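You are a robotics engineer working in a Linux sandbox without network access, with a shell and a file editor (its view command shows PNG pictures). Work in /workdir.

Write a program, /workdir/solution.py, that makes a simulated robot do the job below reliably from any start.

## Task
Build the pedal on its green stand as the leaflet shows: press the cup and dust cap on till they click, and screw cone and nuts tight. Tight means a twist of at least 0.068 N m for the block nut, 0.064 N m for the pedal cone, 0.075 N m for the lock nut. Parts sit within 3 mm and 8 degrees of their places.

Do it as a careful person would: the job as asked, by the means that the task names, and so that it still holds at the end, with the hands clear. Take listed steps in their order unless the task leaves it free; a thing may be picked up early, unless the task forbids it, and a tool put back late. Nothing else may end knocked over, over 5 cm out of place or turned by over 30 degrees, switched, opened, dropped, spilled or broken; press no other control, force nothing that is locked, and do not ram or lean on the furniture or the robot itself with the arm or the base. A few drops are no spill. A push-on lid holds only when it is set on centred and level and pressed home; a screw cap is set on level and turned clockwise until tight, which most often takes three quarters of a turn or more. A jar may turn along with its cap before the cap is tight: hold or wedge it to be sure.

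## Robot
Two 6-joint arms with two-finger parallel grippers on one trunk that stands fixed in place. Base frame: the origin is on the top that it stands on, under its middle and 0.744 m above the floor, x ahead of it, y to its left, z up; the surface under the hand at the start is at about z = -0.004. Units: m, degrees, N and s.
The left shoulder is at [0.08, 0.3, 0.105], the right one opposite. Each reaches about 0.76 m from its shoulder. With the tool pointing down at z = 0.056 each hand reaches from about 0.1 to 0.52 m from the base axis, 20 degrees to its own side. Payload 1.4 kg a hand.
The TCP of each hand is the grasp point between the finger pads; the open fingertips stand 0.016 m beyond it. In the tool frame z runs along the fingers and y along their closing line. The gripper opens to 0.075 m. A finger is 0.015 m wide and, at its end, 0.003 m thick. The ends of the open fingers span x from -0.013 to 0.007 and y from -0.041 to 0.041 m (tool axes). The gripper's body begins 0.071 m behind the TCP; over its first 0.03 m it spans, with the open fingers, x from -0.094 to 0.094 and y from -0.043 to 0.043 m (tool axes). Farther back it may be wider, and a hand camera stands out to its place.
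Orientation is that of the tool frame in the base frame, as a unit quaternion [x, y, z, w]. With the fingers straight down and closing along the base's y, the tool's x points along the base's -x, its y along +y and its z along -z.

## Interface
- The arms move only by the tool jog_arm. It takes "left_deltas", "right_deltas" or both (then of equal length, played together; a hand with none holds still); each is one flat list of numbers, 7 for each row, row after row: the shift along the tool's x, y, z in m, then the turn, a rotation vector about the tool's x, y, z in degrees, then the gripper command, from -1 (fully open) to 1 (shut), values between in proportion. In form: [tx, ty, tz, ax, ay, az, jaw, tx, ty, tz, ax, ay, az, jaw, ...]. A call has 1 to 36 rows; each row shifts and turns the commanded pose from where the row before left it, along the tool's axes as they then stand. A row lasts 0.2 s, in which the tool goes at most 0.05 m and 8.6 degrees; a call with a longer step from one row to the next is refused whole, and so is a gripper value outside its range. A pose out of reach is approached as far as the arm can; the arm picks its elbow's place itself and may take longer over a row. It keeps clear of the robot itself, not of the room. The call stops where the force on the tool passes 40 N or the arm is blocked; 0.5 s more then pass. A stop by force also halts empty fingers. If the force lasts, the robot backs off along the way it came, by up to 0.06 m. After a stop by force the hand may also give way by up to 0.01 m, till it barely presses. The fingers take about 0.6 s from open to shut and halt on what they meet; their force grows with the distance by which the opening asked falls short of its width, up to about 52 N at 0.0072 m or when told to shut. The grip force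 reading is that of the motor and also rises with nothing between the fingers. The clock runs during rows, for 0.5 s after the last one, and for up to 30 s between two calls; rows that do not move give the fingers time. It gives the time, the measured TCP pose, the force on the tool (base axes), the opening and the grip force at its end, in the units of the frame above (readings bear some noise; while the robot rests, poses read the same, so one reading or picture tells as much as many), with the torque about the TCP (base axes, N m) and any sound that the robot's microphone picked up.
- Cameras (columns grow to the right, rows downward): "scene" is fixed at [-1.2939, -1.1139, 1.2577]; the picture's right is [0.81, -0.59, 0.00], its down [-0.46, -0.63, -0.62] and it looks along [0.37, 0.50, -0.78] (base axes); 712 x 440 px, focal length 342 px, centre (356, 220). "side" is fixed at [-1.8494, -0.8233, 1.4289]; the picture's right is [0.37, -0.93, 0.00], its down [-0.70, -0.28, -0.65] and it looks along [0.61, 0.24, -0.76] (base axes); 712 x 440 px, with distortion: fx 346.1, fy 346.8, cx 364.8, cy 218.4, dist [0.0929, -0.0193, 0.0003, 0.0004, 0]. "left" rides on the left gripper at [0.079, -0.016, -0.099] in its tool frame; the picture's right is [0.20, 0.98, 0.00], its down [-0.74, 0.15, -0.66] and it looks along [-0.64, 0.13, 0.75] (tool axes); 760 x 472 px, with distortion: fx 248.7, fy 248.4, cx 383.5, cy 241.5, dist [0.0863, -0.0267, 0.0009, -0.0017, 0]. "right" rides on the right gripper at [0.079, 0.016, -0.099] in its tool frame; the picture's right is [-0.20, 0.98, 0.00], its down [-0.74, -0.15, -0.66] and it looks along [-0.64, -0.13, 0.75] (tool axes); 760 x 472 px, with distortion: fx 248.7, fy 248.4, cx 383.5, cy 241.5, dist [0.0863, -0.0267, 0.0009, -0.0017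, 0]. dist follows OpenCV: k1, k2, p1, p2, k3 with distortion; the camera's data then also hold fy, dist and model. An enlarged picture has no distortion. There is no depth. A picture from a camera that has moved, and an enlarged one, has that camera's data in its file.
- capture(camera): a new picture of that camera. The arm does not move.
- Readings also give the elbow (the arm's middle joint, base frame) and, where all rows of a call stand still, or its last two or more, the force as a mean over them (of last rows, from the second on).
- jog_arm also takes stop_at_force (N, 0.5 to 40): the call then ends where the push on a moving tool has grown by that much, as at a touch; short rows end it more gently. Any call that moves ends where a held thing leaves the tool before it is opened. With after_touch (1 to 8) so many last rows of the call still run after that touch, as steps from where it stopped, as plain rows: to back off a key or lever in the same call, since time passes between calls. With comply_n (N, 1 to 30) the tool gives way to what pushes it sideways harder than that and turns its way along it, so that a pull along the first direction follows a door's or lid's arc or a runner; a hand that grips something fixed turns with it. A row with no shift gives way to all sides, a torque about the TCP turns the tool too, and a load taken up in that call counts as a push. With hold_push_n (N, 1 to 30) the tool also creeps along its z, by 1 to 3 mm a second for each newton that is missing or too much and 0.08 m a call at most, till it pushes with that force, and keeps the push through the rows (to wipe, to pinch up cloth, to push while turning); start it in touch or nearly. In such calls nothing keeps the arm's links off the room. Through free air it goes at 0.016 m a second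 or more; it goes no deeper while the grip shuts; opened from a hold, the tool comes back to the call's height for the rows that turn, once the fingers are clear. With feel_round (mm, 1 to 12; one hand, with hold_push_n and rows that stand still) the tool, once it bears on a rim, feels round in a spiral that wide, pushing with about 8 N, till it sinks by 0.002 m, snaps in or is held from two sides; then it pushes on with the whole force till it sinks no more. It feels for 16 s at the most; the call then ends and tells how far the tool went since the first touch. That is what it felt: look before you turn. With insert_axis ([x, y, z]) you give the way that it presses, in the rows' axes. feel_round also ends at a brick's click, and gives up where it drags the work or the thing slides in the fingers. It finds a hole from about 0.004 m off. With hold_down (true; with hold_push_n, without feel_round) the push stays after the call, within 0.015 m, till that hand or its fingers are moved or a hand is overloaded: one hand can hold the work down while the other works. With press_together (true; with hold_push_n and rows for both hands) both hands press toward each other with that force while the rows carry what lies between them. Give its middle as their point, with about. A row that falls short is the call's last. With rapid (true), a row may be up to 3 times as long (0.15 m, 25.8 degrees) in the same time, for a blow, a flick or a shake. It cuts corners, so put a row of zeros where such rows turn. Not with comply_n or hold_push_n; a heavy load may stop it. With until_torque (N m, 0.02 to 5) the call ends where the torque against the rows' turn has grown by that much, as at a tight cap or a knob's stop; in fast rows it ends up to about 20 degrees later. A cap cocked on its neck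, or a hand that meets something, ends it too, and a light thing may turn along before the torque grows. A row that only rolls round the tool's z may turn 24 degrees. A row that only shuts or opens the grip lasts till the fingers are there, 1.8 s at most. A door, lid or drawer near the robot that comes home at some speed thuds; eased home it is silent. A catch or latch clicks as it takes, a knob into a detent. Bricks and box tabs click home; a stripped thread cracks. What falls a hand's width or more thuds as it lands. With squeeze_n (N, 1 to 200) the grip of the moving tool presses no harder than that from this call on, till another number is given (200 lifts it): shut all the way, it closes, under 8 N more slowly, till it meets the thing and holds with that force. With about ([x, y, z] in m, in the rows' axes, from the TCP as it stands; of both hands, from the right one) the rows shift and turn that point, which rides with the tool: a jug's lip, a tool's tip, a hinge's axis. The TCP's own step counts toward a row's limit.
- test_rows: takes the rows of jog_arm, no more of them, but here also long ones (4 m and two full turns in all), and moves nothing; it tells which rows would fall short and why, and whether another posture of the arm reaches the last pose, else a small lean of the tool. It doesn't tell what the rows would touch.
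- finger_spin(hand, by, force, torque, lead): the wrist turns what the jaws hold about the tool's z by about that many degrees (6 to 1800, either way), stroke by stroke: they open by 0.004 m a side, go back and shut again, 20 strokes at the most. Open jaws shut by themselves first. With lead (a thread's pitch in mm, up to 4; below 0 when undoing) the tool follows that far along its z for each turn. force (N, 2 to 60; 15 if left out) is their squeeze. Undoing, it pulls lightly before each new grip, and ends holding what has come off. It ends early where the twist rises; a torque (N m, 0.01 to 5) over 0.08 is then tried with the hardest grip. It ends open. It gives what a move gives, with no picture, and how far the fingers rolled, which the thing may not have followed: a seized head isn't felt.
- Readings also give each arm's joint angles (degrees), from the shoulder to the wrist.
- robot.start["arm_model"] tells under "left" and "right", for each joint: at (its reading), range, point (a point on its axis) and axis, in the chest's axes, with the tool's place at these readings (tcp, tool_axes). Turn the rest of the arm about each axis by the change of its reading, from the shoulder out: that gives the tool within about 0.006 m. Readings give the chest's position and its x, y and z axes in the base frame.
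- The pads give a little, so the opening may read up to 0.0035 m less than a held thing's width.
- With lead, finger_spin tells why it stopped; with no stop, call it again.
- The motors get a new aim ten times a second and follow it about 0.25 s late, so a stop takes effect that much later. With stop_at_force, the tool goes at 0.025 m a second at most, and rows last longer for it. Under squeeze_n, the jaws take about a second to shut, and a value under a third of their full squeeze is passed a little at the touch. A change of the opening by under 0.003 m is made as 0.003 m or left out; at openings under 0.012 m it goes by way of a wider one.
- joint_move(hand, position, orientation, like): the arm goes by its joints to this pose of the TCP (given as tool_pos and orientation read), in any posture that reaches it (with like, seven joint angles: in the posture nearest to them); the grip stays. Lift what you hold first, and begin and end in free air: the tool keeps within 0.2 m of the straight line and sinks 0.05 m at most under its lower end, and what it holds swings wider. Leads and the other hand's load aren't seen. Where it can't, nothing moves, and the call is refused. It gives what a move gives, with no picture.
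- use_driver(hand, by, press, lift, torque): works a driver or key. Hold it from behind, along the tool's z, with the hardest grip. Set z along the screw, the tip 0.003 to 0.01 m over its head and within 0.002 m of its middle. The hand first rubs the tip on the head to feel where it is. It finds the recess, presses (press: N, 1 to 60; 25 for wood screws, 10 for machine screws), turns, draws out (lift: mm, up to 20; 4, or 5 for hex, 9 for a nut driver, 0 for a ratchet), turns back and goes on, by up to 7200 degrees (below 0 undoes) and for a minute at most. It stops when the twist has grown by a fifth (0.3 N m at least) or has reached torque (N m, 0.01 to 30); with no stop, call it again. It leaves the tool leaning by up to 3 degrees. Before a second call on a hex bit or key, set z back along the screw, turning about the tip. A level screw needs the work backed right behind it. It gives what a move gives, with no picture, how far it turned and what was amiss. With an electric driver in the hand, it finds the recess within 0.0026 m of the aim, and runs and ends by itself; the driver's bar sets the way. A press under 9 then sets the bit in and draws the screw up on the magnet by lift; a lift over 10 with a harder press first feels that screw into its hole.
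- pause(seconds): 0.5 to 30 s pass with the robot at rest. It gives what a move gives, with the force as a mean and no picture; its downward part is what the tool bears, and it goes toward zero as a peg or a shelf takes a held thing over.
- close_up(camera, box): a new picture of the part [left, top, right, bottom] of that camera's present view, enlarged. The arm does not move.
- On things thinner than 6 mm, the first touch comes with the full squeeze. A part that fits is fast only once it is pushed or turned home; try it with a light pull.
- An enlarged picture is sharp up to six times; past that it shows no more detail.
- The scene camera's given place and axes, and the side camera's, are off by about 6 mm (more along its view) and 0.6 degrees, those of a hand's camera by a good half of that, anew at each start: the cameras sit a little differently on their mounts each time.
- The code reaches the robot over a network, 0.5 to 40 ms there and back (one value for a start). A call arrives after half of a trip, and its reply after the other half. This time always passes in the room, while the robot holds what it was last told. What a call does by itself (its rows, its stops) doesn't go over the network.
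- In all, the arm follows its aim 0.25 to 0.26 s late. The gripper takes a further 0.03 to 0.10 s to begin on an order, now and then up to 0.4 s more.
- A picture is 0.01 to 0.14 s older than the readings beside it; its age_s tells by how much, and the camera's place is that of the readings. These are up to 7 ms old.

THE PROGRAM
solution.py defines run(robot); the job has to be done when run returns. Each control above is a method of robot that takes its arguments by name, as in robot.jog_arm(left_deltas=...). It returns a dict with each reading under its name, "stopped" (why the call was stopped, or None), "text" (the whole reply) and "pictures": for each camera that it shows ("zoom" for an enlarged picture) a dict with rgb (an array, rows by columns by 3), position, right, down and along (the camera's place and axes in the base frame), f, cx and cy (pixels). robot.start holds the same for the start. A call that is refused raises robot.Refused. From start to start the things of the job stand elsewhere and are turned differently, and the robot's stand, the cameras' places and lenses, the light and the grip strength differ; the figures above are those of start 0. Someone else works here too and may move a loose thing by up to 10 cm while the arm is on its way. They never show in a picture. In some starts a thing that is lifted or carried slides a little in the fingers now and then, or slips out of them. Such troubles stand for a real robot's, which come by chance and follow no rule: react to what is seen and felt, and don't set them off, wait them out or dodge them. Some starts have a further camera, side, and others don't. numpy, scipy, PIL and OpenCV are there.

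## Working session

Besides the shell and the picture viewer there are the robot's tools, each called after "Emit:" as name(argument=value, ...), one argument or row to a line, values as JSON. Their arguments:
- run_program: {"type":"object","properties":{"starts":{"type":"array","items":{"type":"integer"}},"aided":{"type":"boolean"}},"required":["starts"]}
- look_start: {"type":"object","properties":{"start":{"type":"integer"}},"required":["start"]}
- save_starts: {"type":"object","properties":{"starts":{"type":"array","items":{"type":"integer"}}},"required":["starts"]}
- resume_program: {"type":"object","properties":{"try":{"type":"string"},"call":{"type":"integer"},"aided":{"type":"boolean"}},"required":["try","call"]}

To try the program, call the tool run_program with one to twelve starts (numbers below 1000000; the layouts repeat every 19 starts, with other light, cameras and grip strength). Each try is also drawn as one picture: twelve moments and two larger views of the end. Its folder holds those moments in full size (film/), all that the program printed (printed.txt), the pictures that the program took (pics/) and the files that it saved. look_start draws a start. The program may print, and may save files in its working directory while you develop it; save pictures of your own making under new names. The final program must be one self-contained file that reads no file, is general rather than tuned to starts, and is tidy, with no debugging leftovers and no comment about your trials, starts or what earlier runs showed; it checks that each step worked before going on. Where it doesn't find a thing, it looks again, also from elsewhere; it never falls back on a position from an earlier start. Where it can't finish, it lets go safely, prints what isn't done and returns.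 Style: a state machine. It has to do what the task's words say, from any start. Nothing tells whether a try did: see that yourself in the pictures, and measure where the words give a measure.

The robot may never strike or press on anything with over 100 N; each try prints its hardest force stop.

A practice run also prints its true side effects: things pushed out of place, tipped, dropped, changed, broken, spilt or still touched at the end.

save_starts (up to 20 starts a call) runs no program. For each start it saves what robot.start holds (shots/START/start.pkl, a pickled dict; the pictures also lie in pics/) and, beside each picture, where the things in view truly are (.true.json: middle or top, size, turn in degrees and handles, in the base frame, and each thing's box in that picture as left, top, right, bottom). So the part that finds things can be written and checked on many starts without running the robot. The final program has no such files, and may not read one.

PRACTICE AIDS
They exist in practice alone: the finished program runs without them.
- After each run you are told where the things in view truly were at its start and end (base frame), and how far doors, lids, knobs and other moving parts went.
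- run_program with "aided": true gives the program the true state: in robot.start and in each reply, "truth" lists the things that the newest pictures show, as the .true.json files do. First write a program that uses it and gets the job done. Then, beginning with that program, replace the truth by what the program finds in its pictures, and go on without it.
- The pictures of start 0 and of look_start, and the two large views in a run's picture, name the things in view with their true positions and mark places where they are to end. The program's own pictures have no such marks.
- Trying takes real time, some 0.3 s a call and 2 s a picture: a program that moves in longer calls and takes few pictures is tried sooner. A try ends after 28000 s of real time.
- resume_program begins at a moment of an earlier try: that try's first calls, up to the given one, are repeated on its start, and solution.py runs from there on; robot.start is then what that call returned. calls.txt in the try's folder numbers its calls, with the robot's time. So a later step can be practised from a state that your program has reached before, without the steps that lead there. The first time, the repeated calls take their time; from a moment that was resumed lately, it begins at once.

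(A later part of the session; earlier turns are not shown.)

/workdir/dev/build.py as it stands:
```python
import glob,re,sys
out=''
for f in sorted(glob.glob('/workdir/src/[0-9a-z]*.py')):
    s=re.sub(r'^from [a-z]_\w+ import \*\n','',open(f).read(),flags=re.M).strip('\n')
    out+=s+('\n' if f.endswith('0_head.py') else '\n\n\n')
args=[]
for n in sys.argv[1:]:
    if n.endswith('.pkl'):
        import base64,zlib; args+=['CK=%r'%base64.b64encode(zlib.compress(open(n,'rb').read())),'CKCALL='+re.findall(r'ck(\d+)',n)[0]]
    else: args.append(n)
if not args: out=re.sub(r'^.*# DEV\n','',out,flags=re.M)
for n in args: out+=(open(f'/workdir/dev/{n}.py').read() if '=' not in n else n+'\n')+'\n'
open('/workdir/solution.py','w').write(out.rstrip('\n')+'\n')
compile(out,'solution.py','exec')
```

```bash
cd /workdir; ls; ls src; wc -l src/*
```

```text
bak
dev
pics
runs
shots
solution.py
src
start0
summ.py
0_head.py
a_geom.py
b_shape.py
c_kit.py
d_view.py
e_kin.py
f_arm.py
g_find.py
h_cell.py
i_gauge.py
j_plan.py
k_skill.py
l_fix.py
m_search.py
n_job.py
     7 src/0_head.py
   112 src/a_geom.py
   217 src/b_shape.py
   271 src/c_kit.py
   190 src/d_view.py
   106 src/e_kin.py
   277 src/f_arm.py
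    94 src/g_find.py
   267 src/h_cell.py
   167 src/i_gauge.py
   343 src/j_plan.py
   280 src/k_skill.py
   159 src/l_fix.py
   207 src/m_search.py
   188 src/n_job.py
  2885 total
```

```bash
cd /workdir; cp -r src bak/src_034; cd dev; cat go; (timeout 570 ./go 560 "209 1 0" "204 2 1" 2>&1 | tail -30)
```

```text
#!/bin/bash
# go SECONDS "N seed trouble" "N seed trouble": two stand-in runs
export OMP_NUM_THREADS=1 OPENBLAS_NUM_THREADS=1; cd /workdir/dev; T=$1; shift
for a in "$@"; do n=${a%% *}; timeout $T python3 sim.py $a > /tmp/s$n.txt 2>&1 & done; wait
for a in "$@"; do n=${a%% *}; ./st sim$n; tail -1 /tmp/s$n.txt | sed 's/np.float64//g' | cut -c1-500; done
# sim209
barrel  set_u122 find21 pick21 put_o29 check0 [175 193s 58w 58c p68]
tread block  pick38 put_o37 check0 [258 268s 73w 72c p92]
tread block  pick39 put_o47 check0 [350 354s 88w 87c p118]
end plate  pick37 put_o0 regri27 put_o35 check0 [452 453s 122w 121c p148]
block nut  pick22 put_o18 check0 fix275 [682 768s 157w 155c p201]
block nut  pick34 put_o18 check0 fix229 [884 1049s 187w 185c p244]
cup  pick23 put_o23 check0 fix!snap 33 [964 1128s 208w 206c p268]
ball cage  pick17 put_o24 check11 [1018 1180s 228w 226c p289]
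cone  pick23 put_o20 check0 fix245 [1211 1468s 262w 259c p333]
washer  pick17 put_o38 check0 [1282 1523s 279w 275c p357]
lock nut  pick29 put_o23 check0 fix233 [1481 1808s 313w 310c p400]
dust cap  pick11 <the dust cap is not where it was p404> recov7 find6 pick34 put_o71 check0 fix!snap 38 [1664 1975s 345w 341c p450]
 finis11 <END p450> [1674 1986s 346w 342c p450]
clock 1986.3000000002287 wall 345.62808895111084 [('barrel', (55.5), False), ('tread block', (55.5), False), ('tread block', (55.5), False), ('end plate', (135.5), False), ('block nut', (138.0), np.True_), ('block nut', (138.0), np.True_), ('cup', (132.0), True), ('ball cage', (141.0), False), ('cone', (144.7), np.True_), ('washer', (154.6), False), ('lock nut', (156.5), np.True_), ('dust cap', (140.2), True)]
# sim204
barrel  set_u125 find39 pick31 put_o31 check0 [199 226s 73w 72c p74]
tread block  pick23 put_o29 check0 [250 278s 90w 89c p94]
tread block  pick0 <Impasse(no arm can take the tread block p94> recov3 find15 pick28 put_o0 regri{slide tread block}{slide tread block}{slide tread block}44 put_o43 check0 [361 411s 258w 253c p124]
end plate  pick25 put_o0 regri28 put_o32 check0 [438 496s 294w 289c p152]
block nut  pick25 put_o17 check0 fix276 [668 814s 327w 322c p203]
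block nut  pick16 put_o{slide block nut}30 check0 fix{moved cup [0.05 0.}226 [863 1086s 358w 351c p249]
cup  pick4 <the cup is not where it was p251> recov3 find16 pick23 put_o{fell cup [0.24 0.0}!thud 6 <the right arm was stopped: the held thing left the tool p259> recov11 find5 pick22 put_o21 check0 fix!snap 30 [991 1227s 394w 387c p285]
ball cage  pick21 put_o18 check13 [1043 1279s 410w 404c p302]
cone  pick17 put_o20 check0 fix272 [1255 1588s 446w 439c p352]
washer  pick21 put_o22 check0 [1307 1631s 460w 452c p370]
lock nut  pick22 put_o23 check0 fix249 [1514 1925s 491w 484c p414]
dust cap  pick17 put_o27 check0 fix!snap 26 [1593 1995s 510w 502c p442]
 finis10 <END p442> [1603 2005s 510w 503c p442]
clock 2005.200000000235 wall 510.10342669487 [('barrel', (55.5), False), ('tread block', (55.5), False), ('tread block', (55.5), False), ('end plate', (135.5), False), ('block nut', (138.0), np.True_), ('block nut', (138.0), np.True_), ('cup', (132.0), True), ('ball cage', (141.0), False), ('cone', (144.7), np.True_), ('washer', (154.6), False), ('lock nut', (156.5), np.True_), ('dust cap', (140.2), True)]
```

```bash
cd /workdir; python3 dev/build.py; wc solution.py; awk '{ if (length($0) > 120) n++ } END { print n+0, "long lines" }' solution.py; grep -n -i -E "DEV|trace|truth|pickle|open\(|start [0-9]|run [0-9]|trial|debug|TODO" solution.py | head -20; python3 -m pyflakes solution.py 2>&1 | head; sed -n 1,420p solution.py
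```

```text
  2834  17597 146957 solution.py
58 long lines
668:    def trace(self, points, tangents):
718:        pixels, normals = self.trace(points[keep], tangents[keep])
768:                pixels, normals = view.trace(points, own_tangents @ frame[:3, :3].T)
python3.13: No module named pyflakes
"""Builds a rubber-block pedal on its stand with two soft arms.

Both arms first calibrate themselves against the stand with their hand cameras. Every part is then found by fitting
its outline to close pictures, picked up, regripped if need be, and threaded on while the other hand's camera watches
from aside. Nuts are screwed in strokes about their axis until the twist is felt, and push fits are pressed until they
click. The class Job at the end is the state machine that strings these skills together.
"""
import contextlib
import copy
import enum
import itertools
from collections.abc import Sequence
from dataclasses import dataclass, field, replace
from functools import cached_property

import cv2
import numpy as np
from numpy.linalg import inv as inverse
from scipy.linalg import block_diag
from scipy.spatial import ConvexHull, KDTree
from scipy.spatial.transform import Rotation

MM = 1e-3
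DEG = np.pi / 180
EX, EY, EZ = np.eye(3)


# ---------------------------------------------------------------- geometry

def unit(v):
    v = np.asarray(v, float)
    return v / np.maximum(np.linalg.norm(v, axis=-1, keepdims=True), 1e-12)


def norm(v):
    return float(np.linalg.norm(v))


def wrap(angle, period=2 * np.pi):
    return (angle + period / 2) % period - period / 2


def heading(v):
    return float(np.arctan2(v[1], v[0]))


def level(azimuth):
    return np.array([np.cos(azimuth), np.sin(azimuth), 0.0])


def rotation(vector):
    return cv2.Rodrigues(np.asarray(vector, float))[0]


def rotation_vector(matrix):
    return Rotation.from_matrix(matrix).as_rotvec()


def skew(v):
    return np.array([[0, -v[2], v[1]], [v[2], 0, -v[0]], [-v[1], v[0], 0]], float)


def upright(axis):
    """The least turn that takes z onto axis."""
    hinge = np.cross(EZ, axis)
    return rotation((unit(hinge) if norm(hinge) > 1e-9 else EX) * np.arctan2(norm(hinge), axis[2]))


def pose(position=(0, 0, 0), axes=None):
    result = np.eye(4)
    result[:3, 3] = position
    if axes is not None:
        result[:3, :3] = axes
    return result


def apply(frame, points):
    return np.asarray(points, float) @ frame[:3, :3].T + frame[:3, 3]


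def levelled(frame):
    return pose(frame[:3, 3], rotation(EZ * heading(frame[:3, 0])))


def shifted(frame, by):
    return pose(by) @ frame


def turned(frame, vector, about):
    turn = rotation(vector)
    return pose(about - turn @ about, turn) @ frame


def nudged(frame, twist):
    """The frame after a shift and a turn about its own origin, both in the outer axes."""
    return pose(frame[:3, 3] + twist[:3], rotation(twist[3:]) @ frame[:3, :3])


def difference(frame, reference):
    """The twist that nudges reference onto frame."""
    return np.r_[frame[:3, 3] - reference[:3, 3], rotation_vector(frame[:3, :3] @ reference[:3, :3].T)]


def lever(arm):
    """Maps the twist of a body at one point to its twist at the point that lies arm from there."""
    result = np.eye(6)
    result[:3, 3:] = -skew(arm)
    return result


def spread(shift, turn):
    return np.diag(np.r_[np.broadcast_to(shift, 3), np.broadcast_to(turn, 3)] ** 2.0)


def hand_axes(azimuth, tilt):
    """Fingers that lean by tilt from straight down toward azimuth and close along a level line."""
    return rotation(EZ * azimuth) @ rotation(-EY * tilt) @ np.diag([-1.0, 1.0, -1.0])


# ---------------------------------------------------------------- shapes

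class Shape:
    """A solid made of convex pieces, with the edges by which it is known in a picture. Sizes in mm."""

    def __init__(self, step):
        self.step = step
        self.points = np.zeros((0, 3))
        self.tangents = np.zeros((0, 3))
        self.cones = []
        self.balls = []
        self.ribs = []  # upright rows of points that count as edges only where they are the outermost
        self.pieces = []
        self.hulls = []
        self.corners = np.zeros((0, 3))

    def _edge(self, points, tangents):
        self.points = np.vstack([self.points, points * MM])
        self.tangents = np.vstack([self.tangents, np.broadcast_to(unit(tangents), points.shape)])
        return self

    def _fractions(self, length, least=1):
        count = max(least, round(length / self.step))
        return (np.arange(count) + 0.5) / count

    def line(self, start, end):
        start, end = np.array(start, float), np.array(end, float)
        return self._edge(start + self._fractions(norm(end - start))[:, None] * (end - start), end - start)

    def ring(self, radius, z, x=0.0, start=0.0, sweep=2 * np.pi):
        angle = start + sweep * self._fractions(sweep * radius, round(2 * sweep))
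        c, s = np.cos(angle), np.sin(angle)
        return self._edge(np.c_[x + radius * c, radius * s, z + 0 * c], np.c_[-s, c, 0 * c])

    def solid(self, corners):
        corners = np.array(corners, float) * MM
        self.pieces.append(ConvexHull(corners))
        self.hulls.append(np.unique(self.pieces[-1].equations.round(7), axis=0))
        self.corners = np.vstack([self.corners, corners])
        return self

    def lathe(self, profile, x=0.0, smooth=()):
        """A round body from (radius, z) pairs, bottom up; at the pairs numbered in smooth no edge shows."""
        angle = np.arange(16) * np.pi / 8
        for i, (radius, z) in enumerate(profile):
            if i not in smooth:
                self.ring(radius, z, x)
        for (r0, z0), (r1, z1) in zip(profile, profile[1:]):
            if z1 > z0:
                self.cones.append((x, r0, z0, r1, z1))
                self.solid([(x + r * np.cos(a), r * np.sin(a), z) for r, z in ((r0, z0), (r1, z1)) for a in angle])
        return self

    def tube(self, inner, outer, low, high):
        self.cones.append((0, outer, low, outer, high))
        for pair in itertools.pairwise(np.linspace(0, 2 * np.pi, 13)):
            self.solid([r * level(angle) + z * EZ for angle in pair for r in (inner + 0.2, outer) for z in (low, high)])
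        return self.ring(outer, low).ring(outer, high).ring(inner, high)

    def ball(self, centre, radius):
        self.balls.append((centre, radius))
        return self.solid(centre + radius * unit([n for n in itertools.product((-1, 0, 1), repeat=3) if any(n)]))

    def prism(self, polygon, low, high, upright_edges=True):
        for a, b in zip(polygon, np.roll(polygon, 1, axis=0)):
            self.line((*a, low), (*b, low)).line((*a, high), (*b, high))
            if upright_edges:
                self.line((*a, low), (*a, high))
        return self.solid([(*p, z) for p in polygon for z in (low, high)])

    def edges(self, eye):
        """Points and tangents of the fixed edges and of the round sides' outline as seen from eye."""
        points, tangents = [self.points], [self.tangents]
        for x, r0, z0, r1, z1 in self.cones:
            to_eye = eye / MM - (x, 0, z0)
            cosine = (r0 + (r1 - r0) * to_eye[2] / (z1 - z0)) / max(norm(to_eye[:2]), 1e-6)
            if abs(cosine) < 1:
                along = self._fractions(np.hypot(r1 - r0, z1 - z0))[:, None]
                for sign in (-1, 1):
                    out = level(heading(to_eye) + sign * np.arccos(cosine))
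                    start, end = r0 * out + (x, 0, z0), r1 * out + (x, 0, z1)
                    points.append((start + along * (end - start)) * MM)
                    tangents.append(np.tile(unit(end - start), (len(along), 1)))
        for centre, radius in self.balls:
            axes = upright(eye / MM - centre)
            out = np.array([level(angle) for angle in np.arange(8) * np.pi / 4]) @ axes.T
            points.append((centre + radius * out) * MM)
            tangents.append(np.cross(axes[:, 2], out))
        ribs = sorted(self.ribs, key=lambda rib: wrap(heading(eye / MM - rib[0]) - heading(eye)))
        for rib in ribs[:1] + ribs[-1:]:
            points.append(rib * MM)
            tangents.append(np.tile(EZ, (len(rib), 1)))
        return np.vstack(points), np.vstack(tangents)

    @cached_property
    def box(self):
        return self.corners.min(axis=0), self.corners.max(axis=0)

    @cached_property
    def middle(self):
        return sum(self.box) / 2

    @cached_property
    def radius(self):
        return float(np.linalg.norm(self.corners - self.middle, axis=1).max())

    @cached_property
    def bevelled(self):
        """The pieces' planes, with further ones that touch their sharp corners."""
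        normals = unit([n for n in itertools.product((-1, 0, 1), repeat=3) if 0 < np.count_nonzero(n) < 3])
        return [np.vstack([planes, np.c_[normals, -(normals @ piece.points.T).max(axis=1)]])
                for planes, piece in zip(self.hulls, self.pieces)]

    @cached_property
    def wires(self):
        """Points along all edges of the convex pieces."""
        spacing, points = np.clip(self.radius / 16, 3 * MM, 15 * MM), [self.corners]
        for hull in self.pieces:
            for face, corners in enumerate(hull.simplices):
                for k, neighbour in enumerate(hull.neighbors[face]):
                    if neighbour > face and hull.equations[face, :3] @ hull.equations[neighbour, :3] < 0.999:
                        start, end = hull.points[np.delete(corners, k)]
                        points.append(np.linspace(start, end, int(norm(end - start) / spacing) + 2)[1:-1])
        points = np.vstack(points)
        return points[np.unique(np.round(2 * points / spacing), axis=0, return_index=True)[1]]

    def hides(self, points, eye, margin):
        """Which of the points this solid, grown by margin, hides from eye."""
        result = np.zeros(len(points), bool)
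        sight = eye - points
        nearest = np.clip(((self.middle - points) * sight).sum(axis=1) / (sight ** 2).sum(axis=1), 0, 1)
        passing = np.linalg.norm(points + nearest[:, None] * sight - self.middle, axis=1) < self.radius + margin
        points = points[passing]
        for hull in self.hulls if len(points) else ():
            near = points @ hull[:, :3].T + hull[:, 3] - margin
            rise = hull[:, :3] @ eye + hull[:, 3] - margin - near
            rise[np.abs(rise) < 1e-12] = 1e-12
            crossing = -near / rise
            enter = np.where(rise < 0, crossing, 0.0).max(axis=1, initial=0.0)
            leave = np.where(rise > 0, crossing, 1.0).min(axis=1, initial=1.0)
            result[passing] |= enter < leave
        return result

    def box_gap(self, points):
        return np.linalg.norm(points - np.clip(points, *self.box), axis=-1)

    def gap(self, points, enough):
        """About the least distance between the points and this solid, or enough if it is more than that."""
        points = points[self.box_gap(points) <= max(enough, 0)]
        for planes in self.bevelled if len(points) else ():
            enough = (points @ planes[:, :3].T + planes[:, 3]).max(axis=1).min(initial=enough)
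        return enough


def rectangle(half_x, half_y, x=0.0):
    return np.array([(x + half_x, half_y), (x - half_x, half_y), (x - half_x, -half_y), (x + half_x, -half_y)])


def hexagon(flats):
    return np.array([level(a)[:2] for a in (np.arange(6) + 0.5) * np.pi / 3]) * flats / np.sqrt(3)


def stadium(half_span, radius):
    arc = np.array([level(a)[:2] for a in np.linspace(-np.pi / 2, np.pi / 2, 13)]) * radius + (half_span, 0)
    return np.vstack([arc, -arc])


def hidden(points, eye, bodies, margin):
    """Which of the points the bodies, a list of (shape, pose), hide from eye."""
    result = np.zeros(len(points), bool)
    for shape, frame in bodies:
        back = inverse(frame)
        result |= shape.hides(apply(back, points), apply(back, eye), margin)
    return result


def visible_edges(bodies, eye, blockers=()):
    """Edge points and tangents of the bodies that neither they nor the blockers hide."""
    points, tangents = [], []
    for shape, frame in bodies:
        p, t = shape.edges(apply(inverse(frame), eye))
        points.append(apply(frame, p))
        tangents.append(t @ frame[:3, :3].T)
    points, tangents = np.vstack(points), np.vstack(tangents)
    for group, margin in ((bodies, -0.08 * MM), (blockers, 0.4 * MM)):
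        shown = ~hidden(points, eye, group, margin)
        points, tangents = points[shown], tangents[shown]
    return points, tangents


def clearance(bodies, others, enough):
    """The least distance between two lists of bodies, or enough if it is more than that."""
    for shape, frame in bodies:
        for other, other_frame in others:
            between = inverse(other_frame) @ frame
            if other.box_gap(apply(between, shape.middle)) - shape.radius < max(enough, 0):
                enough = other.gap(apply(between, shape.wires), enough)
                enough = shape.gap(apply(inverse(between), other.wires), enough)
    return enough


def tightness(*pairs):
    """How far (bodies, others, least, ample) fall short of ample room in mm; None if any has less than the least."""
    total = 0.0
    for bodies, others, least, ample in pairs:
        room = clearance(bodies, others, ample * MM) / MM
        if room < least:
            return None
        total += 0.5 * (ample - room) / (ample - least)
    return total


def placed(bodies, frame):
    return [(shape, frame @ own) for shape, own in bodies]


# ---------------------------------------------------------------- the robot's and the kit's bodies

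def finger_shape(side):
    """One finger in the hand's axes, with its pad in the plane y = 0."""
    shape = Shape(1).line((-4.3, 0, 16), (-37.9, 0.27 * side, -21))
    shape.line((6.5, 3.15 * side, 15), (7.2, 7.6 * side, -11.3)).line((7.2, 7.6 * side, -11.3), (7.4, 11.5 * side, -21))
    shape.step = 0.3
    shape.line((6.5, 0, 16), (-4.3, 0, 16)).line((6.5, 0, 16), (6.5, 2.5 * side, 16))
    sections = [(16, -4.3, 6.5, 3.0), (-11.3, -29.1, 7.2, 7.6), (-21, -37.9, 7.4, 11.5), (-56, -72, 8, 28), (-71, -88, 8, 8)]
    for pair in zip(sections, sections[1:]):
        shape.solid([(x, y * side, z) for z, far, near, thick in pair for x in (far, near) for y in (0, thick)])
    return shape


def box_shape(x, y, z):
    return Shape(10).solid(list(itertools.product(x, y, z)))


def add_plate(shape, low, high):
    """The outline that both plates of the pedal have."""
    neck = np.arcsin(9.45 / 14)
    for z, side in itertools.product((low, high), (-1, 1)):
        shape.ring(9, z, 26 * side, -side * np.pi / 2, np.pi)
        shape.ring(14, z, 0, neck + (side < 0) * np.pi, np.pi - 2 * neck)
        for y in (-1, 1):
            shape.line((14 * side * np.cos(neck), 9.45 * y, z), (26 * side, 9 * y, z))
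    shape.solid([(*p, z) for p in stadium(26, 9) for z in (low, high)])
    return shape.lathe([(14, low), (14, high)], smooth=(0, 1))


def stand_shape():
    shape = Shape(2).prism(rectangle(54.7, 39.7), 2.5, 18.6).lathe([(16, 18.6), (16, 34.1)])
    for side in (-1, 1):
        shape.prism(rectangle(4.9, 11.7, 29 * side), 18.6, 52.6)
    shape.step = 1.2
    for side in (-1, 1):
        shape.lathe([(2.5, 55.5), (2.5, 137.6), (2.5, 146.75), (1.45, 148)], 26 * side, smooth=(2,))
    shape.lathe([(4.5, 65), (4.5, 138), (3.9, 139), (3.9, 163.5), (2.9, 165)], smooth=(0, 2, 3))
    return add_plate(shape, 53, 55.5)


def leaflet_shape():
    (front, low), (back, high) = LEAFLET_SHEET
    shape = Shape(10).solid([(x, y, z) for x in (-210, 210) for y, z in ((front, low), (97, 0), (97, high), (back, high))])
    for x, y, z in ((-210, front, low), (210, back, high)):
        shape.line((x, front, low), (x, back, high)).line((-210, y, z), (210, y, z))
    return shape


FINGERS = {side: finger_shape(side) for side in (-1, 1)}
PAD = np.array([1.1, 0, 10.6]) * MM
TIP_CORNERS = np.array([(-4.3, 0, 16), (6.5, 0, 16)]) * MM
PALM = box_shape((-94, 8), (-45, 45), (-100, -71)).lathe([(38, -195), (38, -100)], -44)
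CAMERA_CASE = box_shape((-13, 13), (-13, 13), (-25, 0)).solid(
    [(x, y + 0.75 * along, z + 0.65 * along - 12) for x, y, z in itertools.product((-5, 5), repeat=3) for along in (0, 80)])
CAMERA_ROOM = box_shape((-22, 22), (-22, 50), (-26, -1))
LINK_RADII = (45, 42, 38)
POLE = Shape(10).lathe([(60, -10), (60, 30)]).lathe([(25, 30), (25, 700)])
PLINTH = box_shape((-52, 52), (-112, 112), (-67, -45))
STAND = stand_shape()
BOARD_HALF = np.array([280, 110]) * MM
TABLE_LEVEL = -12 * MM
BOARD = Shape(8).prism(rectangle(*BOARD_HALF / MM), TABLE_LEVEL / MM, 0)
PEG = Shape(10).lathe([(4, 0), (4, 16)])
HERE = np.eye(4)
LEAFLET_SHEET = np.array([(-95, 4), (76, 263)])
LEAFLET = leaflet_shape()
TABLE = box_shape((-700, 700), (-500, 400), (-60, -12))
WALL = box_shape((-700, 900), (390, 600), (0, 800))
CLUTTER = box_shape((-700, 700), (-500, 400), (-60, 85))


def block_shape():
    quarters = [rotation(EZ * k * np.pi / 2) for k in range(4)]
    shape = Shape(1).prism([(turn @ (11.13, y, 0))[:2] for turn in quarters for y in (-8.4, 8.4)], 0, 80, upright_edges=False)
    for turn in quarters[:2]:
        shape.solid([turn @ corner for corner in itertools.product((-11.9, 11.9), (-6.85, 6.85), (5, 75))])
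    treads = (np.linspace(8, 72, 8)[:, None] + np.linspace(-2, 2, 5)).ravel()
    shape.ribs = [turn @ (x, y * side, 0) + np.outer(treads, EZ)
                  for turn in quarters for x, y in ((11.13, 8.4), (11.9, 6.85)) for side in (-1, 1)]
    return shape.ring(2.9, 0).ring(2.9, 80)


def plate_shape():
    shape = add_plate(Shape(1), 0.15, 2.35)
```

Emit:
save_starts(
  starts=[221,222,223,224,225,226,227,228,229,230,231,232,233],
)

```text
shots/221: start.pkl, pics/000_scene.true.json, pics/000_right.true.json, pics/000_left.true.json, pics/000_side.true.json
start 222: the simulator could not run this start; take another
shots/223: start.pkl, pics/000_scene.true.json, pics/000_right.true.json, pics/000_left.true.json, pics/000_side.true.json
shots/224: start.pkl, pics/000_scene.true.json, pics/000_right.true.json, pics/000_left.true.json, pics/000_side.true.json
start 225: the simulator could not run this start; take another
shots/226: start.pkl, pics/000_scene.true.json, pics/000_right.true.json, pics/000_left.true.json, pics/000_side.true.json
shots/227: start.pkl, pics/000_scene.true.json, pics/000_right.true.json, pics/000_left.true.json, pics/000_side.true.json
shots/228: start.pkl, pics/000_scene.true.json, pics/000_right.true.json, pics/000_left.true.json, pics/000_side.true.json
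shots/229: start.pkl, pics/000_scene.true.json, pics/000_right.true.json, pics/000_left.true.json, pics/000_side.true.json
shots/230: start.pkl, pics/000_scene.true.json, pics/000_right.true.json, pics/000_left.true.json, pics/000_side.true.json
start 231: the simulator could not run this start; take another
shots/232: start.pkl, pics/000_scene.true.json, pics/000_right.true.json, pics/000_left.true.json, pics/000_side.true.json
shots/233: start.pkl, pics/000_scene.true.json, pics/000_right.true.json, pics/000_left.true.json, pics/000_side.true.json
```

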